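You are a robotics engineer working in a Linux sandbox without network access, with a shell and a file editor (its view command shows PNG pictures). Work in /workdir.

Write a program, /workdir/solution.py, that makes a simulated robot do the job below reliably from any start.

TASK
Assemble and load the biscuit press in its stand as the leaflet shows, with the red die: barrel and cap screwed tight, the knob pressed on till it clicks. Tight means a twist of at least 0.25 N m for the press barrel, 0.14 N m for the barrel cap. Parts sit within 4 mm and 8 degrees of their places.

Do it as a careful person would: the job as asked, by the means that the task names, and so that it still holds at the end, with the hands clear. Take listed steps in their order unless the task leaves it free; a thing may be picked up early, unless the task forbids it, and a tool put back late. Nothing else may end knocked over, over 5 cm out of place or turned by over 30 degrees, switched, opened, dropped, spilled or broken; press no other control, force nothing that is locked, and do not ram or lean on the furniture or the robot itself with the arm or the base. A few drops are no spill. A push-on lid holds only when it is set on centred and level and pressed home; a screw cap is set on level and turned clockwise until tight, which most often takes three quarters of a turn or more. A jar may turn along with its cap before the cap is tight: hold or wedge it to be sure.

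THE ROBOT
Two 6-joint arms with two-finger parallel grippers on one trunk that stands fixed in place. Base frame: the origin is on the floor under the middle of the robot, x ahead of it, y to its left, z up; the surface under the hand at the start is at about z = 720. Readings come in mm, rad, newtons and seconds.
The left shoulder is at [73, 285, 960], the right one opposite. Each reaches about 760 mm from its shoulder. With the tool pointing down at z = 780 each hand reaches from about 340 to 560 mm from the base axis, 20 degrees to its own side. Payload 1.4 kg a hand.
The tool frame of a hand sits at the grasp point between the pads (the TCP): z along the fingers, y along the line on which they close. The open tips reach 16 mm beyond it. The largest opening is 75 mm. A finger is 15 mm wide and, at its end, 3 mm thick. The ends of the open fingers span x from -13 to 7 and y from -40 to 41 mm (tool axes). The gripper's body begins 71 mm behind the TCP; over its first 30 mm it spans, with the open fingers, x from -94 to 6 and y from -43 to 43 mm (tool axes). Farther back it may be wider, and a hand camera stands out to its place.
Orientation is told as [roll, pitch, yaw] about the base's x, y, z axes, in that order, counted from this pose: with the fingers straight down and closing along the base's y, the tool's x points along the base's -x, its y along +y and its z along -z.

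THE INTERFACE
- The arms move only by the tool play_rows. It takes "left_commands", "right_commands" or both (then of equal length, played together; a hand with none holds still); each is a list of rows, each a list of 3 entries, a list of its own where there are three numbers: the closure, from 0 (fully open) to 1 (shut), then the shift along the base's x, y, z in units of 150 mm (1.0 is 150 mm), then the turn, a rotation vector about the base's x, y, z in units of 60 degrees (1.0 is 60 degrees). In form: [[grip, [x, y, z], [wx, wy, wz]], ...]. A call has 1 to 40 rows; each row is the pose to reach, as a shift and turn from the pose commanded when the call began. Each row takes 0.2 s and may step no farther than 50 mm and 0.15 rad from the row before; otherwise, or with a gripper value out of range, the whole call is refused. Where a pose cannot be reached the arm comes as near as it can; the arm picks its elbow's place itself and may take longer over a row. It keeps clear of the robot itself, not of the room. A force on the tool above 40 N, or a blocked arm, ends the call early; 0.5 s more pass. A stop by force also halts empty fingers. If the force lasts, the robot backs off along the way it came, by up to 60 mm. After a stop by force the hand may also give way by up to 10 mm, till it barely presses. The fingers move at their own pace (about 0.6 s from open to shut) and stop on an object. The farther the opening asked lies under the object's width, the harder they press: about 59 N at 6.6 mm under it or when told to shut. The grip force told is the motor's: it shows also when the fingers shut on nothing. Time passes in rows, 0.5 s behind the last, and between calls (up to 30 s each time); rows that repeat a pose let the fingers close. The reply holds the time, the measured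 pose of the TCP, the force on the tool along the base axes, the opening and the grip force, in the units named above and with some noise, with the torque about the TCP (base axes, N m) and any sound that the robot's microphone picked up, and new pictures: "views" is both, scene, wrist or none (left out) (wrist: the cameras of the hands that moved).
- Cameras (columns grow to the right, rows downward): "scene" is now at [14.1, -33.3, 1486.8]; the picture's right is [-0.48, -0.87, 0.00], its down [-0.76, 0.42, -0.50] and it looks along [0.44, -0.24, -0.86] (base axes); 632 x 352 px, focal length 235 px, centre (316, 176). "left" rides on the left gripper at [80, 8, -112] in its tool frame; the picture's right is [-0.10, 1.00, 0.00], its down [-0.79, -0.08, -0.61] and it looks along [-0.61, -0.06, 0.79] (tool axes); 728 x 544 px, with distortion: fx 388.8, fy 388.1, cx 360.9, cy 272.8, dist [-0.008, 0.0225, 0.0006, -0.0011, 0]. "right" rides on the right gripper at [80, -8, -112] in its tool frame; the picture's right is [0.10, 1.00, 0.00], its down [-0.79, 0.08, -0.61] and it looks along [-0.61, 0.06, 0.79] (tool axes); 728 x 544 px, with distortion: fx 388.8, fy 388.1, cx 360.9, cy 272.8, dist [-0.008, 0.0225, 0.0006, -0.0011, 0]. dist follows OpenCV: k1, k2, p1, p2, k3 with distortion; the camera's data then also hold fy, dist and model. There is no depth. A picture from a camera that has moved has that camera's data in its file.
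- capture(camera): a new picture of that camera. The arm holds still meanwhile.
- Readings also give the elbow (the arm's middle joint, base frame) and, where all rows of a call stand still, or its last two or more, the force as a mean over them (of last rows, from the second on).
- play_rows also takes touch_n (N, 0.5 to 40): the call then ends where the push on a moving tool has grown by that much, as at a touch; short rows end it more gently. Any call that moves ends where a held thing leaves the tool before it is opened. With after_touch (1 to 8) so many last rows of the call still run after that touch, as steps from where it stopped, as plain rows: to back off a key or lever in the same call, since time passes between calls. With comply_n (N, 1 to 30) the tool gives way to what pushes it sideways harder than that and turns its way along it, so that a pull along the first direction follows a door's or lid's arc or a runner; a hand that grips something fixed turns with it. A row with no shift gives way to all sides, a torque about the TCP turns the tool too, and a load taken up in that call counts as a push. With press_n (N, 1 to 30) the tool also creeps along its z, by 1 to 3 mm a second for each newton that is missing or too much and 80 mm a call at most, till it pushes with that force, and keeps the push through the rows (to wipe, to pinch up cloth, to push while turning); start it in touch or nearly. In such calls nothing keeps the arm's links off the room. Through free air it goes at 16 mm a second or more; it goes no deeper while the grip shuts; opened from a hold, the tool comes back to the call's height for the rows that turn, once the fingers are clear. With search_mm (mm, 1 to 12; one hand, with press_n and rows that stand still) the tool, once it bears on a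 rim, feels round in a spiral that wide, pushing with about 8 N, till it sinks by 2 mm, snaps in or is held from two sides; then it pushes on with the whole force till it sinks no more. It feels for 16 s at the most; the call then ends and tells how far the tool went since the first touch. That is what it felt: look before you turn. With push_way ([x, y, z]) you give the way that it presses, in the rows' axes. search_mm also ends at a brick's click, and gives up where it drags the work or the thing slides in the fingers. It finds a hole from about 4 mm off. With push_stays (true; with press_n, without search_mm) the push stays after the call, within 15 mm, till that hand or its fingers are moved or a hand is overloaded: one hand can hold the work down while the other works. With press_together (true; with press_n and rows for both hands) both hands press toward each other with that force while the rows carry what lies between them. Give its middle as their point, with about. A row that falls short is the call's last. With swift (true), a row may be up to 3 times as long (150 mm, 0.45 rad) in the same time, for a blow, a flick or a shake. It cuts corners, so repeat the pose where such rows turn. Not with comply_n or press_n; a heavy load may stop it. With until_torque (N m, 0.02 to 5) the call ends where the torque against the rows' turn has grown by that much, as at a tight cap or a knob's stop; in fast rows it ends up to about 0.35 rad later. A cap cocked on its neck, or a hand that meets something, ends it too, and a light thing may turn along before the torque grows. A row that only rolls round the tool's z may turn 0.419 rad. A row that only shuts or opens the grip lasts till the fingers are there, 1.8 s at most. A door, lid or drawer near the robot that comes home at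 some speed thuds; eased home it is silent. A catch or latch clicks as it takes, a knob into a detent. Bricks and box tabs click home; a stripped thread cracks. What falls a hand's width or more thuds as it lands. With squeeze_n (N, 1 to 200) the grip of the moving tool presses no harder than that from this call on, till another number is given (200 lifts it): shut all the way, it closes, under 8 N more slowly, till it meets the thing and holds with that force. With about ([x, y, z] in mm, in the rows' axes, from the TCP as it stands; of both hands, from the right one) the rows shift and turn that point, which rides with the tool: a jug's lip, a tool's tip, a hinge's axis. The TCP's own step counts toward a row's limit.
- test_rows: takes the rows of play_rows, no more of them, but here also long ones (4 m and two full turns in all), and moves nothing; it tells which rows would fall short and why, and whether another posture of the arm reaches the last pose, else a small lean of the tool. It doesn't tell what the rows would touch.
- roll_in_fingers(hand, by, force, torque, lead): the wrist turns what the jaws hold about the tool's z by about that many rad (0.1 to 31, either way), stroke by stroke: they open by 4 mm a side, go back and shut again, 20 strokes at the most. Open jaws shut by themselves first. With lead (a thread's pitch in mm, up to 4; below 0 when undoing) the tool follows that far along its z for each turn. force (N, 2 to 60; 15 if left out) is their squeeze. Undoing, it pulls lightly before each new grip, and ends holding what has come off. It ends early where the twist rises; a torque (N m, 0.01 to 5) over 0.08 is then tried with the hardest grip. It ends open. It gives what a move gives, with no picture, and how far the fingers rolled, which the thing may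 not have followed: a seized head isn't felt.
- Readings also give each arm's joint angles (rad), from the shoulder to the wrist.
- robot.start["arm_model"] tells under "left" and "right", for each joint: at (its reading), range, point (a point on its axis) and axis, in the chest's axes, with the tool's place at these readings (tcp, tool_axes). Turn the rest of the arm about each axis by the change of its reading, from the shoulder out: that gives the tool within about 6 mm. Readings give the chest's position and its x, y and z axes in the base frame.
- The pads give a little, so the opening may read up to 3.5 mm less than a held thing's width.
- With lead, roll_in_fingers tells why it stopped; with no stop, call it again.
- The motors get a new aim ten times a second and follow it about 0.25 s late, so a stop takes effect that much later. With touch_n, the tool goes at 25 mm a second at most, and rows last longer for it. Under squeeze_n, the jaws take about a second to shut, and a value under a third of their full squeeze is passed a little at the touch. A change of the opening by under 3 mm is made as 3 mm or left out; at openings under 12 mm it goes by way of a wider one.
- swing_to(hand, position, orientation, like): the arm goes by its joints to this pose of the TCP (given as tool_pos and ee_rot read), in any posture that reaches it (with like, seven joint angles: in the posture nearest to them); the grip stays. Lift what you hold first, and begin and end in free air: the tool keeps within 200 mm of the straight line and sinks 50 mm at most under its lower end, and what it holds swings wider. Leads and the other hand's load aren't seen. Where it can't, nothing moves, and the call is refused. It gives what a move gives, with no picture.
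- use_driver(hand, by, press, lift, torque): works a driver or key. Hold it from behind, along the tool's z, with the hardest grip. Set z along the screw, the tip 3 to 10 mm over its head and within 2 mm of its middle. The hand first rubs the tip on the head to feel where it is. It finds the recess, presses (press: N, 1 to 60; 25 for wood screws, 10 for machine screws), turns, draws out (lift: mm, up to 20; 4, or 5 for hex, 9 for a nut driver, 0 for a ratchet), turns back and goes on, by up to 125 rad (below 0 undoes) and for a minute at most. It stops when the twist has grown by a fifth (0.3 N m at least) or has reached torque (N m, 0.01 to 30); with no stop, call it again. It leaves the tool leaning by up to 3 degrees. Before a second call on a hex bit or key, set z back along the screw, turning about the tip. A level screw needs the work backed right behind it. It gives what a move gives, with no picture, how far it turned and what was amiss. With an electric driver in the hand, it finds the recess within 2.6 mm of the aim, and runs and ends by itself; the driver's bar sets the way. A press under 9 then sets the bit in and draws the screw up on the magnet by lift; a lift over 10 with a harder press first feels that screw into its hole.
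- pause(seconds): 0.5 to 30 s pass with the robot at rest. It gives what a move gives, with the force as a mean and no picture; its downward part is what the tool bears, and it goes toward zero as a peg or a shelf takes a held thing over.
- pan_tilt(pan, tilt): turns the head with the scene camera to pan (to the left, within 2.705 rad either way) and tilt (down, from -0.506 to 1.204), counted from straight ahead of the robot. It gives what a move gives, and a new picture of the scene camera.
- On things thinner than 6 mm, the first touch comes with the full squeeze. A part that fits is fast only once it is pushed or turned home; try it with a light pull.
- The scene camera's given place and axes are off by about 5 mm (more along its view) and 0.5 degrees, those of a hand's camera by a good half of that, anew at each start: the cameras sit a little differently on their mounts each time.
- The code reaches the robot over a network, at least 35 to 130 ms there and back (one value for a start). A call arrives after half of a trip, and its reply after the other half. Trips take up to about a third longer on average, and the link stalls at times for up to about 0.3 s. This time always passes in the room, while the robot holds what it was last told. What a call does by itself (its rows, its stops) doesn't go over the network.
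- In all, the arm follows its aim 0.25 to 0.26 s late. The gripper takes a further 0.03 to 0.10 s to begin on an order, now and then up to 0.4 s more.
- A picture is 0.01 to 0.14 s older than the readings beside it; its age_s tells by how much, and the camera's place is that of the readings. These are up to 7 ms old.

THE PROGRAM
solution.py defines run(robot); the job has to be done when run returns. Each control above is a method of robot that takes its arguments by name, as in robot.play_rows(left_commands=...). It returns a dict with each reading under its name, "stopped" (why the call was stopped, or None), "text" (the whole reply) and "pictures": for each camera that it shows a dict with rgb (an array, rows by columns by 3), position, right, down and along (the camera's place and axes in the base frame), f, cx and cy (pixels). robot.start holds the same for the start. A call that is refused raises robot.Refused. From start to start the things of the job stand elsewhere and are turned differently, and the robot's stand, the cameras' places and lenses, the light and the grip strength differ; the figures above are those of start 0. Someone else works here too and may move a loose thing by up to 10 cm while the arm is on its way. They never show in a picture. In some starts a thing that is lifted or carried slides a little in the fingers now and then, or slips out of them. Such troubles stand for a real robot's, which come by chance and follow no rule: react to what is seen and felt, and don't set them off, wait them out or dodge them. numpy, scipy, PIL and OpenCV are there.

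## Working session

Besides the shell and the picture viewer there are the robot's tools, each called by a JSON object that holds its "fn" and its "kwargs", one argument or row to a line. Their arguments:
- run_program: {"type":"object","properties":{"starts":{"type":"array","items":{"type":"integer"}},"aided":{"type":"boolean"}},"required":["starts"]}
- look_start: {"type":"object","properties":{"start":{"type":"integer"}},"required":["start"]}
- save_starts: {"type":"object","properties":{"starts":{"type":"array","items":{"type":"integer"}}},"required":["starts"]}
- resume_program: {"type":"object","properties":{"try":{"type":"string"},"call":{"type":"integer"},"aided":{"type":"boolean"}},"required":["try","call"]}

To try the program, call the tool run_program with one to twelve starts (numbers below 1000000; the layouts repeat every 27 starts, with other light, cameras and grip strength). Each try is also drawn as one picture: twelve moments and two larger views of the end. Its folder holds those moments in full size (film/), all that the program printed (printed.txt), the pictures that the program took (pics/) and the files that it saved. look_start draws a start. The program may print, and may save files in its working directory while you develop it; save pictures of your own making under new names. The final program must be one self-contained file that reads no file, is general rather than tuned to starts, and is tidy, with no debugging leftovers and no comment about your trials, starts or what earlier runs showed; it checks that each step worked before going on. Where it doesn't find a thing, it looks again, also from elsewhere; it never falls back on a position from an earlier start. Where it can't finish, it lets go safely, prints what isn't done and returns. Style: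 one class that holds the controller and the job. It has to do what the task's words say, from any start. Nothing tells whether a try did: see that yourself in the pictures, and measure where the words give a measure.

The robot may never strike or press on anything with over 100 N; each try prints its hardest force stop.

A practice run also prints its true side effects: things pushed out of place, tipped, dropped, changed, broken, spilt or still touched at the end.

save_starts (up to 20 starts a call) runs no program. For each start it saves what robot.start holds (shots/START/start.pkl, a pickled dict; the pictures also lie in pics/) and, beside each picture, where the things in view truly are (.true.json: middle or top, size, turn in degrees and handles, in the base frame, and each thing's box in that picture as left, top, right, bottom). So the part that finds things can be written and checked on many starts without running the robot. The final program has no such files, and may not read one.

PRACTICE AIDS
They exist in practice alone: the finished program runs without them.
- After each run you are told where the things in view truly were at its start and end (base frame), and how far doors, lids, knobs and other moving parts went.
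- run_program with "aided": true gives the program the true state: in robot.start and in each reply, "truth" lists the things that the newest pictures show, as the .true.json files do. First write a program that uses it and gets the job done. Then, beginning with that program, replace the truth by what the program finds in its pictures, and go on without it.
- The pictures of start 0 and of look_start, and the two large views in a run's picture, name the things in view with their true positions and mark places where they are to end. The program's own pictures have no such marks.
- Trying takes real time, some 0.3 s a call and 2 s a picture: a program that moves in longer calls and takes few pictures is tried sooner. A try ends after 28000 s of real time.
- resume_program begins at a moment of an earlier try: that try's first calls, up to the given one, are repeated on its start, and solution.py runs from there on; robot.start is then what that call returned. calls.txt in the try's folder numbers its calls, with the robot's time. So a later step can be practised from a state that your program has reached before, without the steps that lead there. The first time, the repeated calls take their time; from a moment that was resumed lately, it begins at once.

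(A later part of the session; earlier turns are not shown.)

```bash
cd /workdir/dev; wc -l src/*.py; cat src/1_*.py src/4_*.py src/5_*.py
```

```text
  224 src/1_geometry.py
  183 src/2_models.py
  265 src/3_vision.py
  256 src/4_filter.py
  189 src/5_finding.py
  170 src/6_motion.py
  153 src/7_planning.py
  432 src/8_job.py
    3 src/9_run.py
 1875 total
"""Assemble and load the biscuit press: ring, red die, barrel, dough, plunger, cap, knob.

Every picture is matched against edge models of the parts. One Kalman filter holds the poses
of the parts together with the errors of both arms and of the cameras, so the robot calibrates
itself while it works. Grasps and paths are planned against the filter's world. Lengths are in
mm, angles in rad; a pose is a 4 x 4 matrix, and most helpers also take stacks of poses.
"""
from functools import cache
from itertools import product
from types import SimpleNamespace as Record

import cv2
import numpy as np
from numpy.linalg import inv, norm, solve
from scipy.spatial import ConvexHull
from scipy.spatial.transform import Rotation

cv2.setNumThreads(1)

DEG = np.pi / 180
X, Y, Z = np.eye(3)
CHANCE = np.random.default_rng(0)


# ---------------------------------------------------------------- poses

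def pose(shift=(0, 0, 0), turn=(0, 0, 0)):
    """The pose with this shift and rotation vector."""
    shift, turn = np.broadcast_arrays(np.asarray(shift, float), np.asarray(turn, float))
    out = np.zeros(shift.shape[:-1] + (4, 4))
    matrices = Rotation.from_rotvec(turn.reshape(-1, 3).copy()).as_matrix()
    out[..., :3, :3] = matrices.reshape(shift.shape + (3,))
    out[..., :3, 3] = shift
    out[..., 3, 3] = 1
    return out


def spin(axis, angle):
    return pose(turn=np.multiply.outer(angle, axis))


def slide(axis, length):
    return pose(np.multiply.outer(length, axis))


def nudge(step):
    """The pose of a six-vector: shift, then rotation vector."""
    return pose(step[..., :3], step[..., 3:])


def twist(frame):
    """The six-vector of a pose; undoes nudge."""
    return np.concatenate([frame[..., :3, 3], Rotation.from_matrix(frame[..., :3, :3]).as_rotvec()], -1)


def carry(frame, points):
    """Points of a frame, expressed in its parent."""
    return points @ frame[..., :3, :3].swapaxes(-1, -2) + frame[..., None, :3, 3]


def adjoint(frame):
    """Matrix that expresses a small motion of a frame in its parent's coordinates."""
    out = np.zeros((6, 6))
    out[:3, :3] = out[3:, 3:] = frame[:3, :3]
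    out[:3, 3:] = np.cross(frame[:3, 3], frame[:3, :3].T).T
    return out


def spread(shift, turn):
    """Covariance of a pose from standard deviations in mm and degrees."""
    return np.diag(np.r_[np.ones(3) * shift, np.ones(3) * turn * DEG] ** 2)


def lean(frame):
    """Angle between a frame's z axis and the vertical."""
    return np.arccos(np.clip(frame[..., 2, 2], -1, 1))


def pose_gap(first, second):
    """How far poses differ in mm, with a degree counting for about as much as a mm."""
    return norm((first - second)[..., :3, :] * (42, 42, 42, 1), axis=(-2, -1))


def bearing(frame):
    """How far a frame is turned clockwise about the z axis, from -1 rad on."""
    return (np.arctan2(frame[0, 1], frame[0, 0]) + 1) % (2 * np.pi) - 1


def in_steps(start, tools):
    """The poses of a path, with more put in wherever a step would be too long for one row."""
    path = [start]
    for tool in tools:
        move = twist(inv(path[-1]) @ tool)
        count = int(max(norm(move[:3]) / 46, norm(move[3:]) / 0.145)) + 1
        path.extend(path[-1] @ nudge(np.outer(np.arange(1, count + 1) / count, move)))
    return np.array(path[1:])


# ---------------------------------------------------------------- arms

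SIDE = {"left": 1, "right": -1}
FINGERS_DOWN = spin(Y, np.pi)
JOINT_OFFSETS = [(0, 0, 0), (20, 0, 0), (0, 0, 264), (245, 0, 60), (0, 0, -74), (0, 0, 0)]
JOINT_AXES = np.array([Z, Y, Y, Y, X, Z])
JOINT_ZEROS = np.array([0, 0, -np.pi / 2, -np.pi / 2, 0, 0])
JOINT_MIN = np.array([-2.0, -1.535, 0.35, -1.535, -1.535, -2.059])
JOINT_MAX = np.array([2.0, 2.059, 3.054, 1.535, 1.535, 2.059])
JOINT_FLEX = np.array([0, 0.04, 0.02, 0.45, 1.0, 0]) * DEG     # per N m of load
JOINT_GIVE = 1 / np.array([80, 80, 80, 10, 10, 10])             # of the motors, per N m
JOINT_FRICTION = np.array([0.17, 0.42, 0.28, 0.33, 0.22, 0.19]) * DEG     # how far a joint trails its aim
SHOULDER_PLAY = 0.12 * DEG
TOOL = pose((-44, 0, -166.3)) @ FINGERS_DOWN
LINK_MASSES = [(1, (0, 0, 132), 1.5), (2, (122, 0, 30), 1.0), (3, (0, 0, -37), 0.8),
               (5, (0, 0, -41), 0.7), (5, (-124, 0, -55), 0.1)]    # joint, centre, kg


def shoulder(hand):
    return np.array([60, 300.0 * SIDE[hand], 960])


def joint_frames(hand, joints, errors=None):
    """Poses of the six joints after their turns; errors are extra poses ahead of each joint."""
    frame, frames = pose(shoulder(hand)), []
    for j in range(6):
        frame = frame @ pose(JOINT_OFFSETS[j])
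        if errors is not None:
            frame = frame @ errors[j]
        frame = frame @ spin(JOINT_AXES[j], joints[..., j] + JOINT_ZEROS[j])
        frames.append(frame)
    return frames


def forward(hand, joints):
    """Tool pose of the ideal arm, as the robot reads and is commanded."""
    return joint_frames(hand, joints)[-1] @ TOOL


def backward(hand, tool):
    """Joint angles of the ideal arm for a tool pose; out of reach, the elbow leaves its range."""
    flange = tool @ inv(TOOL)
    wrist = flange[..., :3, 3] - shoulder(hand)
    swing = np.arctan2(wrist[..., 1], wrist[..., 0])
    rest = spin(Z, -swing) @ flange
    pitch = np.arctan2(rest[..., 0, 2], rest[..., 2, 2])
    out = np.hypot(wrist[..., 0], wrist[..., 1]) - 20 + 74 * np.sin(pitch)
    up = wrist[..., 2] + 74 * np.cos(pitch)
    upper, fore = 264, np.hypot(245, 60)
    bend = np.arccos(np.clip((out**2 + up**2 - upper**2 - fore**2) / (2 * upper * fore), -1, 1))
    lift = np.arctan2(out, up) - np.arctan2(fore * np.sin(bend), upper + fore * np.cos(bend))
    elbow = bend + np.arctan2(60, 245)
    return np.stack([swing, lift, elbow, pitch + np.pi - lift - elbow,
                     np.arcsin(np.clip(-rest[..., 1, 2], -1, 1)),
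                     np.arctan2(rest[..., 1, 0], rest[..., 1, 1])], -1)


def joint_room(joints):
    """Angle left to the nearest joint limit."""
    return np.minimum(joints - JOINT_MIN, JOINT_MAX - joints).min(-1)


def stretch(joints):
    """From 0 to 1 as the elbow straightens; near full reach the readings are far less true."""
    return np.clip((0.95 - joints[..., 2]) / 0.6, 0, 1)


def jacobian(hand, joints, point):
    """Per joint: how its turn moves a point of the tool (m) and turns the tool."""
    frames = np.array(joint_frames(hand, joints))
    axes = (frames[:, :3, :3] @ JOINT_AXES[:, :, None])[:, :, 0]
    return np.c_[np.cross(axes, point - frames[:, :3, 3]) / 1000, axes]


def sag(hand, joints):
    """How far the arm's own weight bends each joint beyond its reading."""
    frames, torque = joint_frames(hand, joints), np.zeros(np.shape(joints))
    for link, centre, mass in LINK_MASSES:
        centre = frames[link][..., :3, :] @ (*centre, 1)
        for j in range(1, link + 1):
            arm, axis = centre - frames[j][..., :3, 3], frames[j][..., :3, :3] @ JOINT_AXES[j]
            torque[..., j] += 9.81e-3 * mass * (arm[..., 0] * axis[..., 1] - arm[..., 1] * axis[..., 0])
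    return torque * JOINT_FLEX


def finger_hulls(width):
    """Corner points of the convex pieces of the gripper, in the tool frame."""
    tip = [(5.5, 0, 16), (5.9, 2.6, 16.3), (-8.2, 0, 15), (-8.2, 2.6, 15)]
    middle = [(6, 0, -11.5), (6.1, 7.4, -11.5), (-31, 0, -11.5), (-31, 4, -11.5)]
    root = [(6.4, 0, -50), (6.4, 23.2, -50), (-64, 0, -50), (-64, 20, -50)]
    plate = list(product((-94, 9), (-3, 25), (-72, -60)))
    pieces = [(np.array(piece, float) + (0, width / 2, 0)) * (1, side, 1)
              for piece in (tip + middle, middle + root, root + plate) for side in (1, -1)]
    return pieces + [np.array(list(product((-94, 9), (-44, 44), (-101, -60))), float)]


def hand_balls(width):
    """Balls (x, y, z, radius) that fill the gripper, its camera and the wrist."""
    finger = [(3.7, 1.5, 14.5, 1.7), (-1.5, 1.5, 14.2, 1.7), (-6.6, 1.5, 13.5, 1.7)]
    for z, thick, back in ((8, 4, -14), (0, 5.4, -21), (-11, 7.4, -31), (-23, 12, -41),
                           (-36, 17, -52), (-52, 23, -68)):
        finger += [(x, thick / 2, z, thick / 2) for x in np.linspace(6 - thick / 2, back + thick / 2, 4)]
    finger += [(x, y, -68, 7) for x in np.linspace(-88, 3, 6) for y in (2, 18)]
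    finger = np.array(finger) + (0, width / 2, 0, 0)
    body = [(x, y, -80, 16) for x in np.linspace(-80, -8, 4) for y in (-29, 0, 29)]
    body += [(-44, 0, -120, 42), (-44, 0, -166, 42), (20, 0, -119, 15), (50, 0, -119, 15)]
    body += [(85, y, -118.5, 17) for y in (-8, 8)]
    return np.vstack([finger, finger * (1, -1, 1, 1), body])


def forearm(frames):
    """Centres of balls along the forearm, and in the motor that stands out from the wrist."""
    elbow, wrist = frames[2][..., None, :3, 3], frames[3][..., None, :3, 3]
    motor = carry(frames[3], np.array([[68.0, 0, -74]]))
    return np.concatenate([wrist + np.linspace(0, 1, 5)[:, None] * (elbow - wrist), motor], -2)


def other_hand(hand):
    return "left" if hand == "right" else "right"


def between(route, *counts):
    """Postures along the legs of a route, so many on each leg."""
    counts = np.broadcast_to(counts, len(route) - 1)
    return np.vstack([np.linspace(a, b, n, endpoint=False) for a, b, n in zip(route, route[1:], counts)] + [route[-1]])


# ---------------------------------------------------------------- the robot and its job

LINK_DOUBT = [spread(2, 0.35 + 1.1 * axis) for axis in JOINT_AXES]
GOOD_SUPPORT = 0.35       # share of a model's edges that a picture must show to confirm a pose
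FOUND_SUPPORT = 0.40      # the same for a thing that is searched for
SURE_SUPPORT = 0.55       # the same where one or two pictures have to do
SIGHT_LINE = np.array([-0.36, 0, 0.93])     # from a hand's camera past its fingertips
FLOOR_BONUS = 10.0        # well-known flat surfaces may be approached this much closer
PAD = np.array([-1.0, 0, 11])               # the spot of the finger pads that meets a part's axis
TIP_CORNERS = np.array([(5.5, 16.0), (-8.2, 15.0)]) - PAD[::2]
TOP_TILTS = np.arange(-60, 76, 7.5) * DEG
SIDE_TILTS = np.array([-135, -112, -90, -75, -60, -45, 45, 60, 75, 90, 112, 135, 180]) * DEG
GRASP_TURNS = np.arange(0, 360, 15) * DEG
BACK_OFF = 60.0
HOVER = 30.0
STROKE_STEP = 5 * DEG
RELAY_COST = 3.0          # for putting a part down on its way and taking it anew
AWKWARD = 14.0            # a plan that costs more is hardly feasible
LEEWAY = np.r_[4, 0, 5, np.array([15, 4, 15]) * DEG]        # how far off a makeshift grasp may be
ATTEMPTS = 30
PITCH = 3.0
ROLL = 48.0               # how far the lying barrel may roll by itself
RAISED = 86.5             # height of the plunger in the barrel while the knob is pressed on
BRACE_PAD = np.array([-1.0, 0, 13])         # the spot of the pads that meets its rod meanwhile
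BRACE_TILTS = np.array([85, 81]) * DEG
PECKS = np.vstack([np.zeros((3, 3)), rings((1.0, 0), count=6)[[0, 3, 1, 4, 2, 5]], rings((2.0, 0), count=6)])
SHAKE = np.array([0.4, 0.7, -0.6, 0.6, 0.6, 0.6]) * DEG
SHAKE_FADE = np.array([1, -0.85, 0.7, -0.6, 0.5, -0.4, 0.3, -0.2, 0])

# The leaflet's steps. Heights are those of the part's foot over the foot of its base: where it
# could meet a rim (entries), where it is let go (release), where it then lies (rest) and where it
# ends (seat). On the part, the fingertips reach down to tip, and from the side they take it at one
# of its middles. Gripped with its squeeze (N), it is as wide as its width.
JOB = {
    "ring": Record(base="stand", entries=[28], release=15, rest=16, seat=16,
                   tip=13.5, middles=[12], squeeze=60, width=57),
    "die": Record(base="ring", entries=[24.3], release=20.5, rest=5, seat=5,
                  tip=3.5, middles=[4.5], squeeze=20, width=46.5),
    "barrel": Record(base="ring", entries=[24.3], release=18, rest=20.5, seat=12.5,
                     tip=48, middles=[60, 30, 88], squeeze=60, width=52),
    "dough": Record(base="barrel", entries=[100], release=46, rest=0, seat=0,
                    tip=60, middles=[35], squeeze=3, width=36),
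    "plunger": Record(base="barrel", entries=[100], release=70, rest=70, seat=70,
                      tip=46, middles=[40], squeeze=40, width=9),
    "cap": Record(base="barrel", entries=[120, 100], release=93, rest=95.5, seat=88,
                  tip=4, middles=[9.5], squeeze=40, width=57),
    "knob": Record(base="plunger", entries=[66.3], release=55, rest=54, seat=54,
                   tip=13, middles=[20], squeeze=60, width=34.5),
}
TIGHT = {"barrel": 0.25, "cap": 0.14}       # N m
TWIST_MARGIN = 0.22                         # N m, for the joints' friction in the readings
DROPPED = ("die", "dough")                  # the same either way up, and let go above their places


def grasps(name):
    """Tool poses in a part's frame. Rows: from above at each tilt, then from the side and below;
    columns: turns about the part's axis."""
    part = JOB[name]
    drops = (np.c_[np.sin(TOP_TILTS), np.cos(TOP_TILTS)] @ TIP_CORNERS.T).max(1)
    tilts, heights = np.vstack([np.c_[TOP_TILTS, part.tip + drops], grid(SIDE_TILTS, part.middles)]).T
    tilted = slide(Z, heights) @ spin(Y, -tilts) @ FINGERS_DOWN @ pose(-PAD)
    return spin(Z, GRASP_TURNS) @ tilted[:, None]


def cheapest(hand, frame, holds, costs, spots):
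    """The plan that takes a part at this pose with the cheapest of these grasps."""
    grasp = holds.reshape(-1, 4, 4)[costs.argmin()].copy()
    return Record(hand=hand, frame=frame, grasp=grasp, cost=costs.min(), spots=spots)


def parking(hand):
    return pose((275, 370 * SIDE[hand], 1005), Z * 0.3 * SIDE[hand]) @ FINGERS_DOWN


def open_width(name):
    return min(75, JOB[name].width + 25)


def precarious(name, frame):
    """Whether a short roll would take a part off the board from this pose in the board's frame."""
    ends = carry(frame, MODELS[name].centre[None]) + np.outer((-ROLL, ROLL), np.cross(frame[:3, 2], Z))
    return (abs(ends[:, :2]) > BOARD_HALF).any()


def grip_doubt(frame, shift, turn):
    """Covariance of a part at this pose in the tool: it can slide and turn between the pads."""
    local = adjoint(inv(frame) @ pose(PAD))
    own = spread(0.01, (0.01, 0.01, 0.5 * turn))
    return local @ spread((shift, 0.4, shift), (0.6, turn, 0.6)) @ local.T + own


class BiscuitPress:
    """Sees, plans and moves, and with that does the job."""

    def __init__(self, robot):
        self.robot = robot
        self.reply = robot.start
        self.joints = {hand: backward(hand, self.reading(hand)) for hand in SIDE}
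        self.play = dict.fromkeys(SIDE, 0.0)
        self.droop = {hand: np.zeros(6) for hand in SIDE}
        self.command = {hand: self.reading(hand) for hand in SIDE}
        self.opening = {hand: robot.start[hand + "_gripper_width"] for hand in SIDE}
< truncated lines 339-424 >
...it a thing in the newest picture; a convincing fit corrects all that it depends on."""
        shape = shape or MODELS[name]
        if name == "dough" and self.parents[name] in SIDE:
            shape = squeezed(shape, self.frames[name][1, :3], self.reply[self.parents[name] + "_gripper_width"] + 0.5)
        guess, slope = self.relative(view.camera, name)
        cov = slope @ self.cov @ slope.T + spread(0.12, 0.12 / shape.size / DEG)
        result = fit(view, shape, guess, cov, self.occluders(view.camera, name))
        if result is None:
            return None
        result.good = result.support > GOOD_SUPPORT and result.surprise < 40
        if result.good:
            gain = self.cov @ solve(cov, slope).T
            for _ in range(2):
                step = gain @ twist(inv(self.relative(view.camera, name)[0]) @ result.frame)
                for link, frame in self.frames.items():
                    self.frames[link] = frame @ nudge(step[self.slots[link]])
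            self.cov -= gain @ (cov - result.cov) @ gain.T
            self.cov = (self.cov + self.cov.T) / 2
        view.seen[name] = result
        return result

    def occluders(self, camera, name):
        """The other things and the other hand, with their poses in the frame of a hand's camera."""
        solids = [(MODELS[other], self.world(other)) for other in self.things() if other not in (name, "board")]
        other, back = other_hand(camera[0]), inv(self.world(camera))
        solids.append((hand_model(round(self.reply[other + "_gripper_width"])), self.world(other)))
        return [(shape, back @ frame) for shape, frame in solids if name not in SIDE]

    def study(self, hand, picture, fingers=False):
        """Take a hand camera's picture into the filter."""
        view = make_view(picture)
        view.camera = (hand, "camera")
        width = self.reply[hand + "_gripper_width"]
        swing = adjoint(inv(self.world(hand)) @ pose(shoulder(hand)))[:, 5] * 0.6 * SHOULDER_PLAY
        jitter = spread(0.4, 0.15) if self.held(hand) else spread(0.2, 0.04)
        jitter += spread(10, 1.2) * stretch(self.joints[hand]) ** 4
        self.believe((hand, "jitter"), pose(), jitter + np.outer(swing, swing))
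        if fingers:
            self.measure(view, hand, finger_model(width))
        mount = self.frames[hand, "camera"]
        for piece in finger_hulls(width):
            cover(view, view.free, carry(inv(mount), piece))
        view.ahead, view.flow = mount[0] - (0, 0, 0, 10), None
        for name in sorted(self.things(), key=lambda name: (name != "stand", name != "board")):
            if self.parents[name] not in SIDE or self.parents[name] == hand:
                result = self.measure(view, name)
                if result and self.parents[name] == "board" and (result.good or result.support < 0.2):
                    self.misses[name] = 0 if result.good else self.misses[name] + 1
        board, slope = self.relative(view.camera, "board")
        view.eye, view.doubt = inv(board), slope @ self.cov @ slope.T
        return view

    def reading(self, hand):
        turn = Rotation.from_euler("xyz", self.reply[hand + "_ee_rot"]).as_rotvec()
        return pose(self.reply[hand + "_tool_pos"], turn) @ FINGERS_DOWN

    def note(self, reply):
        """Take in the robot's reply."""
        self.reply = reply
        if reply.get("heard"):
            self.sounds.append(reply["heard"])
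        for hand in SIDE:
            joints = backward(hand, self.reading(hand))
            slack = self.play[hand] - 0.42 * (joints[0] - self.joints[hand][0])
            self.play[hand] = np.clip(slack, -SHOULDER_PLAY, SHOULDER_PLAY)
            self.joints[hand] = joints
        return reply

    # ------------------------------------------------------------ finding things

    def find_board(self):
        """Find the board and the stand with the scene camera, turning the head until both show."""
        spots = grid(np.arange(250, 700, 12), np.arange(-400, 400, 12), [BOARD_TOP])
        groups = [(spin(Z, yaw * DEG), spots) for yaw in range(-170, -10, 4)]
        for pan, tilt in ((0, 1.05), (0.3, 0.95), (-0.3, 0.95), (0, 0.8)):
            picture = self.note(self.robot.pan_tilt(pan=pan, tilt=tilt))["pictures"]["scene"]
            view = make_view(picture)
            view.eye = camera_pose(picture)
            cov = spread((10, 10, 6), (0.6, 0.6, 2.5))
            fits = [fit(view, MODELS["board"], inv(view.eye) @ frame, cov)
                    for frame in shortlist(MODELS["board"], [view], [view.free], groups, 1000.0)]
            best = max(filter(None, fits), key=lambda result: result.support, default=None)
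            if best is None or best.support < GOOD_SUPPORT:
                continue
            board = view.eye @ best.frame
            level = pose((*board[:2, 3], BOARD_TOP), Z * np.arctan2(board[1, 0], board[0, 0]))
            self.believe("board", level, spread((8, 8, 0.01), (0.001, 0.001, 1)))
            view.eye, view.doubt = inv(best.frame), best.cov
            if self.find("stand", [view]):
                return
        raise RuntimeError("the board with the stand on it was not found")

    def ground(self, spots, name=None):
        """Height of the table, the board or the stand's base under spots of the board's frame."""
        height = np.where((abs(spots[:, :2]) < BOARD_HALF).all(1), 0.0, TABLE_TOP - BOARD_TOP)
        if name != "stand" and "stand" in self.things():
            local = carry(inv(self.frames["stand"]), np.c_[spots[:, :2], np.zeros(len(spots))])
            height[(abs(local[:, :2]) < (75, 55)).all(1)] = 16
        return height

    def resting_groups(self, name, rest):
        """Candidate poses on the board, beside it and leaning over its edge, as (turn, positions)."""
        shape = MODELS[name]
        spots = grid(np.arange(-430, 420, 5.0), np.arange(-195, 240, 5.0), [0])
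        ground = self.ground(spots, name)
        keyed = np.arange(0, 180, 15 if name == "ring" else 8) if shape.planes else [0]
        for yaw in keyed if rest % 180 == 0 else range(0, 360, 12):
            turn = spin(Z, yaw * DEG) @ spin(Y, rest * DEG) @ pose(-shape.centre)
            yield turn, spots + np.outer(ground - carry(turn, shape.skin)[:, 2].min(), Z)
            for outward in (X, -X, Y, -Y) if name != "stand" else ():
                beyond = spots @ outward - abs(outward[:2]) @ BOARD_HALF
                tipped = spin(np.cross(Z, outward), (10 if rest % 180 else 20) * DEG) @ turn
                height = TABLE_TOP - BOARD_TOP - carry(tipped, shape.skin)[:, 2].min()
                yield tipped, spots[(beyond > -4) & (beyond < 28)] + height * Z

    def resting_doubt(self, name, frame, shift, yaw):
        """Covariance of a thing at rest: free to slide and turn, and to tip unless it lies flat."""
        shape = MODELS[name]
        skin, centre = carry(frame, shape.skin), carry(frame, shape.centre[None])
        gaps = skin[:, 2].min() - self.ground((skin + centre) / 2, name)
        flat = abs(gaps).max() < 1.5 and abs(lean(frame) / DEG - shape.rests).min() < 3.6
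        rise, tip = (3, 7) if not flat and name != "stand" else (0.2, 0.15) if abs(frame[2, 2]) > 0.9 else (0.5, 1)
        local = adjoint(inv(frame) @ pose(centre[0]))
        return local @ spread((shift, shift, rise), (tip, tip, yaw)) @ local.T

    def verify(self, name, frame, views):
        """Refine a candidate pose over the views, nearest first; gives its support and the pose."""
        others = [(MODELS[other], inv(self.world("board")) @ self.world(other))
                  for other in self.things() if other not in (name, "board") and self.parents[other] not in SIDE]
        views = [view for view in views if in_view(view, (inv(view.eye) @ frame)[:3, 3])]
        cov, support, evidence = self.resting_doubt(name, frame, 4, 6), 0.0, 25.0
        for view in sorted(views, key=lambda view: norm(view.eye[:3, 3] - frame[:3, 3]))[:5]:
            back, local = inv(view.eye), adjoint(inv(frame))
            doubt = cov + 2 * local @ view.doubt @ local.T + spread(0.5, 0.5)
            result = fit(view, MODELS[name], back @ frame, doubt, [(shape, back @ at) for shape, at in others])
            if result:
                weight = result.count * (300 / norm(result.frame[:3, 3])) ** 2
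                support += weight * result.support * ramp(result.surprise, 60, 15)
                evidence += weight
            if result and result.support > GOOD_SUPPORT:
                gain = solve(doubt, cov).T
                frame = frame @ nudge(gain @ twist(inv(back @ frame) @ result.frame))
                cov = cov - gain @ (doubt - result.cov) @ gain.T
        centre = carry(frame, MODELS[name].centre[None])
        clash = any(distance(shape, carry(inv(at), centre))[0] < (0 if shape is MODELS["stand"] else 12)
                    for shape, at in others)
        return (0.0 if clash else support / evidence), frame

    def find(self, name, views, needed=FOUND_SUPPORT):
        """Search these views for a loose thing, and take it into the filter if it is there."""
        shape, masks = MODELS[name], [view.free.copy() for view in views]
        for (view, free), other in product(zip(views, masks), self.things()):
            if other not in (name, "board", "stand") and self.parents[other] not in SIDE:
                frame = inv(self.world("board") @ view.eye) @ self.world(other)
                cover(view, free, carry(frame, MODELS[other].skin))
        best, found = 0.0, None
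        for rest in shape.rests:
            odds = 1.0 if rest == shape.rests[0] else 0.9
            for guess in shortlist(shape, views, masks, self.resting_groups(name, rest)):
                support, frame = self.verify(name, guess, views)
                if odds * support > best:
                    best, found = odds * support, frame
            if best > SURE_SUPPORT + 0.1:
                break
        if best > 0.6 * needed:
            best, found = max([(best, found), *self.rivals(name, found, views)], key=lambda pair: pair[0])
        if best > needed:
            self.believe(name, found, self.resting_doubt(name, found, 5, 5), "board")
        return best > needed

    def rivals(self, name, frame, views):
        """The lookalikes of a pose, as verify gives them."""
        return [self.verify(name, guess, views) for guess in frame @ MODELS[name].lookalikes]

    def mistaken(self, view, name):
        """Whether a lookalike of a loose thing's pose fits a picture better; it is then believed instead."""
        sight = (inv(self.frames[name]) @ view.eye)[:3, 3] - MODELS[name].centre
        if self.parents[name] != "board" or name == "barrel" and abs(sight[2]) > 0.9 * norm(sight):
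            return False
        own = self.verify(name, self.frames[name], [view])[0]
        support, frame = max(self.rivals(name, self.frames[name], [view]), key=lambda pair: pair[0], default=(0, None))
        if support > own + 0.05:
            self.believe(name, frame, self.resting_doubt(name, frame, 3, 3), "board")
        return support > own + 0.05

    def look(self, hand, fingers=False):
        reply = self.send(hand, self.command[hand][None], views="wrist")
        return self.study(hand, reply["pictures"][hand], fingers)

    def look_at(self, hand, target, reach=330, roll=0.0, fingers=False):
        """Look at a point from about this far off, with the hand rolled about this much."""
        swings, tilts, rolls, reaches = grid(np.array([-30, 0, 30]) * DEG, np.arange(0, 61, 10) * DEG,
                                             roll + np.array([-40, 0, 40]) * DEG, reach * np.r_[0.8, 1, 1.3, 1.7]).T
        heading = np.arctan2(*(target - shoulder(hand))[1::-1])
        tools = (pose(target) @ spin(Z, heading + swings) @ spin(Y, -tilts) @ spin(Z, rolls) @ FINGERS_DOWN
                 @ pose(-self.frames[hand, "camera"][:3, 3] - np.outer(reaches, SIGHT_LINE)))
        cost = (self.strain(hand, tools, self.opening[hand], 35) + abs(swings) + abs(tilts - 10 * DEG)
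                + abs(rolls - roll) + 2 * abs(np.log(reaches / reach)))
        if not np.isfinite(cost.min()):
            return None
        self.travel(hand, tools[cost.argmin()])
        return self.look(hand, fingers)

    def sweep(self, hand, roll=0.0, across=-50.0):
        """Views of the half of the board on this hand's side."""
        self.park(other_hand(hand))
        spots = carry(self.world("board"), grid(-SIDE[hand] * np.r_[50, 190, 330], [across], [0]))
        return [view for spot in spots if (view := self.look_at(hand, spot, 360, roll))]

    def survey(self):
        """Calibrate both hands on the stand and find all the parts."""
        for hand in SIDE:
            self.park(hand)
        self.find_board()
        views = []
        for hand in SIDE:
            self.park(other_hand(hand))
            for roll in (0.6, -0.6):
                views.append(self.look_at(hand, self.world("stand")[:3, 3], 300, roll, fingers=True))
            views += self.sweep(hand)
        for name in MODELS:
            if name not in self.frames:
                self.find(name, list(filter(None, views)))
        return True

    def locate(self, name):
        """Find a thing anew: round its last place first, then all over the board; False if it is nowhere."""
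        last = self.world(name if name in self.frames else "board")[:3, 3] * (1, 1, 0) + BOARD_TOP * Z
        self.lost.add(name)
        for hand in SIDE:
            self.lift(hand, BOARD_TOP + 120 - self.world(hand)[2, 3])
        hand = min(SIDE, key=lambda hand: norm(self.world(hand)[:3, 3] - last))
        self.park(other_hand(hand))
        if name in JOB and norm((last - self.world("stand")[:3, 3])[:2]) < 60 and self.due(name):
            if self.check_seat(hand, name, JOB[name].rest):
                return True
        views = [self.look_at(hand, last, 330, roll) for roll in (0.6, -0.6)]
        needed = SURE_SUPPORT
        for roll, across in ((0, -50), (0.6, 60), (-0.6, -110), (None, None)):
            self.lost |= {other for other in self.things() if self.misses[other] > 1 and other != "stand"}
            if self.find(name, list(filter(None, views)), needed):
                return True
            if roll is not None:
                views += [view for hand in SIDE for view in self.sweep(hand, roll, across)]
            needed = FOUND_SUPPORT
        self.frames.pop(name, None)
        self.lost.discard(name)
        return False

    def refresh(self, *needed):
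        """Find the needed things if they are lost; with free hands, also any other that has left its place."""
        for name in (*needed, *MODELS):
            gone = name in self.lost or name in self.frames and self.misses[name] > 1
            if name in needed and name not in self.things() or gone and not any(map(self.held, SIDE)):
                if not self.locate(name) and name in needed:
                    raise RuntimeError(f"the {name} was not found")
```

```bash
cd /workdir/dev; cat src/6_*.py src/7_*.py
```

```text
    # ------------------------------------------------------------ moving

    def clearance(self, hand, joints, width, beside, ignore=()):
        """For each posture: the least gap between the hand, its load and its forearm, and anything else.

        beside gives the posture and the opening of the other hand.
        """
        _, frames, tools = self.true_arm(hand, joints)
        _, far_frames, far_tool = self.true_arm(other_hand(hand), beside[0])
        balls, load = hand_balls(width), self.held(hand)
        if load and load not in ignore:
            skin = carry(self.frames[load], MODELS[load].skin)
            balls = np.vstack([balls, np.c_[skin, np.zeros(len(skin))]])
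        points = np.concatenate([carry(tools, balls[:, :3]), forearm(frames)], 1)
        radii = np.r_[balls[:, 3], np.full(points.shape[1] - len(balls), 40)]
        gaps = eased((points[..., 2] - radii).min(1) - TABLE_TOP, FLOOR_BONUS)
        apart = norm(points[:, radii > 10, None] - forearm(far_frames), axis=-1).min(2) - radii[radii > 10]
        gaps = np.minimum(gaps, apart.min(1) - 60)
        solids = [(MODELS[name], self.world(name), FLOOR_BONUS if name == "board" else self.slack)
                  for name in self.things() if name not in ignore and self.parents[name] not in SIDE]
        solids.append((hand_model(round(beside[1])), far_tool, 0))
        if "board" in self.frames:
            solids.append((SURROUNDINGS, self.world("board"), FLOOR_BONUS + self.slack))
        for shape, frame, bonus in solids:
            near = norm(tools[:, :3, 3] - frame[:3, 3], axis=1) < shape.size + 330
            local = carry(inv(frame), points[near])
            gaps[near] = np.minimum(gaps[near], eased((distance(shape, local) - radii).min(1), bonus))
        near = points[..., 0].min(1) < 250
        read = carry(forward(hand, joints[near]), balls[:, :3])
        own = np.minimum(distance(TRUNK, read), distance(ARM_FOOT, read - shoulder(hand)))
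        gaps[near] = np.minimum(gaps[near], (own - balls[:, 3]).min(1))
        return gaps

    def strain(self, hand, tools, width, wanted, ignore=(), beside=None):
        """Cost of tool poses: it grows near joint limits and obstacles, and is infinite beyond them.

        Poses near those that have been tried cost more. A loaded hand has less choice and may go closer.
        """
        beside = beside or (backward(other_hand(hand), parking(other_hand(hand))), 75)
        flat = tools.reshape(-1, 4, 4)
        cost = np.full(len(flat), np.inf)
        near = np.flatnonzero(joint_room(backward(hand, flat)) > -0.15)
        if len(near):
            joints, strict = self.aim(hand, flat[near]), 0.3 if self.held(hand) else 1.0
            room, gaps = joint_room(joints), self.clearance(hand, joints, width, beside, ignore)
            soft = ramp(room, 0.25, 0.03) + 2 * ramp(gaps, wanted, wanted / 4) + 14 * stretch(joints)
            soft += 3 * (room < 0.03) + 3 * (gaps < wanted / 4)
            soft += sum(1.5 * ramp(pose_gap(flat[near], tool), 45, 10) for tool in self.tried)
            cost[near] = np.where((room > strict * 0.03) & (gaps > strict * wanted / 4), soft, np.inf)
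        return cost.reshape(tools.shape[:-2])

    def send(self, hand, tools, **options):
        """Play commanded poses as rows. Falling short, or a stop that is no twist, raises InterruptedError."""
        closure = float(np.clip(1 - self.opening[hand] / 75, 0, 1))
        tools = in_steps(self.command[hand], tools)
        for first in range(0, len(tools), 40):
            start, chunk = self.command[hand], tools[first:first + 40]
            shifts = (chunk[:, :3, 3] - start[:3, 3]) / 150
            turns = twist(chunk @ inv(start))[:, 3:] / (60 * DEG)
            rows = [[closure, shift, turn] for shift, turn in zip(shifts.tolist(), turns.tolist())]
            reply = self.note(self.robot.play_rows(**{hand + "_commands": rows}, **options))
            self.command[hand] = chunk[-1]
            trouble = reply["stopped"] or next((key for key in reply if "out of reach" in key), None)
            if trouble:
                self.command[hand] = self.reading(hand)
                self.adrift.add(hand)
                if "until_torque" not in options or "torque" not in trouble:
                    self.tried.append(self.world(hand))
                    self.setbacks += 1
                    raise InterruptedError(trouble)
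                break
        return reply

    def follow(self, hand, route, pace=1.0):
        """Move through postures, easing in and out."""
        dense = between(route, 30)
        steps = twist(inv(forward(hand, dense[:-1])) @ forward(hand, dense[1:]))
        lengths = np.maximum(norm(steps[:, :3], axis=1) / 42, norm(steps[:, 3:], axis=1) / 0.135) / pace
        clock = np.r_[0, np.cumsum(lengths)]
        phase = np.linspace(0, 1, int(1.5 * clock[-1]) + 3)[1:]
        times = clock[-1] * phase**2 * (3 - 2 * phase)
        self.send(hand, forward(hand, np.stack([np.interp(times, clock, column) for column in dense.T], -1)))

    def raised(self, hand, joints, lift):
        """A posture that holds the tool higher, leaning it outward as far as the reach requires."""
        tool = forward(hand, joints)
        sideways = np.cross(spin(Z, joints[0])[:3, 0], Z)
        tools = pose(tool[:3, 3] + lift * Z) @ spin(sideways, np.arange(0, 41, 5) * DEG) @ pose(-tool[:3, 3]) @ tool
        options = backward(hand, tools)
        fine = joint_room(options) > min(0.02, joint_room(joints) - 0.001)
        return options[fine.argmax()] if fine.any() else joints

    def lift(self, hand, height):
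        """Raise the tool straight up."""
        if height > 0:
            start = backward(hand, self.command[hand])
            self.follow(hand, np.array([start, self.raised(hand, start, height)]), 0.4)

    def travel(self, hand, goal):
        """Go to a tool pose by the lowest route that stays clear of everything."""
        self.frames[hand, "jitter"] = pose()
        start, end = backward(hand, self.command[hand]), self.aim(hand, goal)
        rise = forward(hand, end)[2, 3] - self.command[hand][2, 3]
        width = max(self.reply[hand + "_gripper_width"], self.opening[hand])
        beside = self.joints[other_hand(hand)], self.reply[other_hand(hand) + "_gripper_width"]
        routes = []
        for lift, level in product((0, 15, 35, 60, 100, 150, 210), (0, 1)):
            route = np.array([start, self.raised(hand, start, lift + level * max(rise, 0)),
                              self.raised(hand, end, lift + level * max(-rise, 0)), end])
            path = between(route, 6, 30, 6)
            gaps, spots = self.clearance(hand, path, width, beside), forward(hand, path)[:, :3, 3]
            allowed = [gaps[i] - 2 + 0.15 * norm(spots - spots[i], axis=1) for i in (0, -1)]
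            routes.append(((np.minimum(np.minimum(*allowed), 25) - gaps).max(), route))
            if routes[-1][0] <= 0:
                break
        self.follow(hand, min(routes, key=lambda pair: pair[0])[1], 0.7 if self.held(hand) else 1.0)
        if hand in self.adrift:
            self.pin(hand)

    def pin(self, hand):
        """In free air, give the hand's pose outright, so that the commanded pose is known exactly."""
        tool = self.command[hand]
        angles = Rotation.from_matrix((tool @ FINGERS_DOWN)[:3, :3]).as_euler("xyz")
        try:
            self.note(self.robot.swing_to(hand=hand, position=tool[:3, 3].tolist(), orientation=angles.tolist(),
                                          like=self.reply[hand + "_joint angles"]))
            self.adrift.discard(hand)
        except self.robot.Refused:
            pass

    def steer(self, hand, tools, **options):
        """Move the real tool from the first of these poses through the rest, leading each joint by its friction."""
        joints = self.aim(hand, tools)
        lead = JOINT_FRICTION * np.clip(np.diff(joints, axis=0) / (0.12 * DEG), -1, 1)
        return self.send(hand, forward(hand, joints[1:] + lead + self.droop[hand]), **options)

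    def glide(self, hand, goal, step=8.0, **options):
        """Move the tool straight to a pose."""
        start = self.world(hand)
        move = twist(inv(start) @ goal)
        count = int(max(norm(move[:3]) / step, norm(move[3:]) / 0.08)) + 1
        self.steer(hand, start @ nudge(np.outer(np.arange(count + 1) / count, move)), **options)

    def settle(self, hand, goal, point, tolerance, tries=4):
        """Bring a point of the tool to rest where the goal pose has it, shaking off the joints' friction."""
        joints = self.aim(hand, goal)
        for _ in range(tries):
            self.send(hand, forward(hand, joints + self.droop[hand] + np.outer(SHAKE_FADE, SHAKE)))
            self.play[hand] *= 0.5
            self.droop[hand] = np.clip(self.droop[hand] + 0.6 * (joints - self.joints[hand]), -1.3 * DEG, 1.3 * DEG)
            miss = (carry(self.world(hand), point[None]) - carry(goal, point[None]))[0]
            if norm(miss * (1, 1, 0.4)) < tolerance:
                return

    def bear(self, hand, goal=None, force=0.0, torque=0.0):
        """Push straight down (N) and twist clockwise (N m) at the pads, at a pose or wherever they are."""
        joints = self.joints[hand] if goal is None else self.aim(hand, goal)
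        torques = jacobian(hand, joints, carry(forward(hand, joints), PAD[None])[0]) @ np.r_[-force * Z, -torque * Z]
        give = JOINT_GIVE if goal is None else JOINT_GIVE + JOINT_FLEX
        route = [backward(hand, self.command[hand]), joints + self.droop[hand] + torques * give]
        return self.send(hand, forward(hand, between(route, 4)[[1, 2, 3, 4, 4, 4]]))

    def grip(self, hand, opening, **options):
        self.opening[hand] = opening
        return self.send(hand, self.command[hand][None], **options)[hand + "_gripper_width"]

    def park(self, hand):
        if norm((self.world(hand) - parking(hand))[:3, 3]) > 40:
            self.travel(hand, parking(hand))

    # ------------------------------------------------------------ planning

    def seat(self, name, height):
        """An upright pose on the axis of a part's base, once that is in the stand, at this height over its foot."""
        frame, base = self.world("stand"), JOB[name].base
        foot = self.world(base) if self.due(name) else self.seat(base, JOB[base].seat)
        frame[:3, 3] = carry(foot, height * Z[None])[0]
        return frame

    def collar(self):
        """An upright pose where the plunger's rod leaves the cap."""
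        return self.seat("knob", self.height("cap") + 2 * MODELS["cap"].centre[2] - self.height("plunger"))

    def due(self, name):
        """Whether the base of a part is in the stand."""
        return "stand" in (JOB[name].base, self.parents.get(JOB[name].base))

    def pick_costs(self, hand, name, frame, holds, ignore=()):
        """Cost of each of these grasps of a part at this pose, and of its approach."""
        tools, opening = frame @ holds, open_width(name)
        steep = lean(tools @ FINGERS_DOWN) < 80 * DEG
        cost = np.full(steep.shape, np.inf)
        cost[steep] = self.strain(hand, tools[steep], opening, 16, ignore)
        fine = np.isfinite(cost)
        cost[fine] += 0.5 * self.strain(hand, tools[fine] @ slide(Z, -BACK_OFF), opening, 16, ignore)
        overhang = norm((carry(tools, PAD[None]) - carry(frame, MODELS[name].centre[None]))[..., 0, :2], axis=-1)
        return cost + 1.5 * lean(tools @ FINGERS_DOWN) + 3 * abs(tools[..., 2, 1]) + overhang / JOB[name].squeeze

    def seat_costs(self, hand, name, holds, brace=None):
        """Cost of fitting a part with these tool poses in its frame, while the other hand is parked or braces."""
        part, cost, beside, width = JOB[name], 0.0, None, open_width(name)
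        if brace:
            cost, width = brace.cost, part.width + 2
            beside = self.aim(other_hand(hand), self.collar() @ brace.hold), JOB["plunger"].width
        for height in (part.release + 8, part.entries[0] + HOVER):
            cost = cost + self.strain(hand, self.seat(name, height) @ holds, width, 16, [name], beside) / 2
        heading = np.arctan2(*(self.seat(name, 0)[:3, 3] - shoulder(hand))[1::-1])
        return cost + 0.3 * ((self.seat(name, 0) @ holds)[..., :3, 0] @ spin(Z, heading)[:3, 0] + 1)

    def top_costs(self, hand, name):
        """Cost of each grasp from above of a part that is in the press."""
        costs = [self.seat_costs(hand, name, grasps(name)[:len(TOP_TILTS)], brace) for brace in self.braces(hand, name)]
        return np.min(costs, 0) + 1.5 * abs(TOP_TILTS - 0.15)[:, None]

    def finish_costs(self, hand, name):
        """For each grasp: the least cost of fitting the part when it is held so."""
        cost = np.full(grasps(name).shape[:2], np.inf)
        cost[:len(TOP_TILTS)] = self.top_costs(hand, name)
        if name == "ring":
            return np.minimum(cost, np.roll(cost, len(GRASP_TURNS) // 2, 1))
        return np.broadcast_to(cost.min(1, keepdims=True), cost.shape)

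    def free_spots(self, name):
        """Places of the board, in its frame, where a part can be put down between the others."""
        spots = grid(np.arange(-300, 301, 30.0), np.arange(-90, 91, 30.0), [10])
        points = carry(self.world("board"), spots)
        gaps = np.min([distance(MODELS[other], carry(inv(self.world(other)), points))
                       for other in self.things() if other not in (name, "board")], 0)
        order = np.argsort(norm(points[:, :2] - (370, 0.5 * self.world("stand")[1, 3]), axis=1) - 2 * gaps.clip(0, 80))
        spots, chosen = spots[order][gaps[order] > MODELS[name].size * 0.6 + 22] * (1, 1, 0), []
        while len(spots) and len(chosen) < 14:
            chosen.append(spots[0])
            spots = spots[norm(spots - spots[0], axis=1) > 50]
        return chosen

    def rest_poses(self, name):
        """World poses at which a part can be put down: upright, then on its side if it is not upright now."""
        shape, spots = MODELS[name], self.free_spots(name)
        yaws = (0, 60, 120) if name == "ring" else (0,)
        poses = [pose(spot, Z * yaw * DEG) for spot, yaw in product(spots, yaws)]
        for spot, yaw in product(spots[:5], range(0, 360, 45)) if self.world(name)[2, 2] < 0.5 else ():
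            turn = spin(Z, yaw * DEG) @ spin(Y, -shape.side * DEG) @ pose(-shape.centre)
            poses.append(pose(spot - carry(turn, shape.skin)[:, 2].min() * Z) @ turn)
        return [self.world("board") @ frame for frame in poses if not precarious(name, frame)]

    def routes(self, name, finish):
        """Ways to go on with a part in hand, as (places to put it down, costs per hand and grasp)."""
        ways = [([], finish)]
        if self.due(name):
            yield ways[0]
        for spot in self.rest_poses(name):
            there = {hand: self.pick_costs(hand, name, spot, grasps(name), [name]) for hand in SIDE}
            upright = spot[2, 2] > 0.9
            onward = min((there[hand] + costs[hand]).min() for hand in SIDE for _, costs in ways[:1 if upright else None])
            if upright and name != "ring":
                there = {hand: cost.min(1, keepdims=True) for hand, cost in there.items()}
            way = [spot], {hand: cost + onward + RELAY_COST * (1 if upright else 1.6) for hand, cost in there.items()}
            ways += [way] * int(upright)
            yield way

    def usual_plans(self, name, frames):
        """Plans with the usual grasps of a part at one of these poses, until no better one can follow."""
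        finish = {hand: self.finish_costs(hand, name) for hand in SIDE}
        picks = [(hand, frame, self.pick_costs(hand, name, frame, grasps(name))) for hand in SIDE for frame in frames]
        floor = min(cost.min() for *_, cost in picks) + min(cost.min() for cost in finish.values()) + RELAY_COST
        for spots, onward in self.routes(name, finish):
            plans = [cheapest(hand, frame, grasps(name), cost + onward[hand], spots) for hand, frame, cost in picks]
            yield from plans
            if min(plan.cost for plan in plans) <= floor:
                return

    def makeshift_plans(self, name, frames):
        """Plans that fetch a part nearer with a grasp that is a little off the usual ones."""
        usual, spots = grasps(name).reshape(-1, 4, 4), self.rest_poses(name)
        for hand, frame, _ in product(SIDE, frames, range(30)):
            offsets = CHANCE.uniform(-1, 1, (5000, 6))
            holds = CHANCE.choice(usual, len(offsets)) @ pose(PAD) @ nudge(offsets * LEEWAY) @ pose(-PAD)
            cost = self.pick_costs(hand, name, frame, holds) + (offsets**2).sum(1) + 2 * RELAY_COST
            yield cheapest(hand, frame, holds, cost, spots)

    def plan(self, name):
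        """Choose the hand and the grasp, and where to put the part down if no grasp serves at once."""
        frames = [self.world(name)] + [self.world(name) @ pose(2 * MODELS[name].centre, np.pi * X)] * (name in DROPPED)
        if name != "ring":
            frames = [frame @ spin(Z, np.arctan2(frame[2, 1], frame[2, 0])) for frame in frames]
        for self.slack in (0.0, 4.0):
            best = min(self.usual_plans(name, frames), key=lambda plan: plan.cost, default=Record(cost=np.inf))
            if np.isfinite(best.cost):
                break
        if best.cost > AWKWARD:
            best = min(best, *self.makeshift_plans(name, frames), key=lambda plan: plan.cost)
        if not np.isfinite(best.cost):
            raise RuntimeError(f"the {name} is out of reach")
        return best

    def plan_stroke(self, name):
        """The hand, and its poses in the frame of a screwed part, for the best clockwise stroke."""
        holds = spin(Z, -STROKE_STEP * np.arange(72)) @ grasps(name)[:len(TOP_TILTS), :1]
        options = []
        for hand in SIDE:
            cost = sum(self.strain(hand, self.seat(name, height) @ holds, open_width(name), 16, [name]) / 2
                       for height in (JOB[name].seat, JOB[name].rest + 10))
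            gain = 4.5 - cost - 2.5 * abs(TOP_TILTS - 0.15)[:, None]
            totals = np.cumsum([np.roll(gain, -i, 1) for i in range(40)], 0)
            count, row, first = np.unravel_index(totals.argmax(), totals.shape)
            options.append((totals.max(), hand, np.roll(holds[row], -first, 0)[:count + 1]))
        _, hand, stroke = max(options, key=lambda option: option[0])
        if len(stroke) < 4:
            raise RuntimeError(f"there is no room to turn the {name}")
        return hand, stroke

    def braces(self, hand, name):
        """For the loose knob: the other hand's best ways to pinch the rod from the side while lying on the cap."""
        if name != "knob" or self.clicked:
            return [None]
        tilted, other = spin(Y, -BRACE_TILTS) @ FINGERS_DOWN @ pose(-BRACE_PAD), other_hand(hand)
        drops = -carry(tilted, np.insert(TIP_CORNERS + PAD[::2], 1, 0, 1))[..., 2].min(1)
        holds = (spin(Z, GRASP_TURNS) @ (slide(Z, drops) @ tilted)[:, None]).reshape(-1, 4, 4)
        tools = self.collar() @ holds
        cost = sum(self.strain(other, tools @ slide(Z, -back), open_width("plunger"), 16, JOB) for back in (0, BACK_OFF))
        cost += 0.4 * abs(backward(other, tools)[:, 4]) + 8 * (lean(holds) - np.pi / 2)
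        return [Record(cost=cost[i], hold=holds[i]) for i in np.argsort(cost)[:8]]
```

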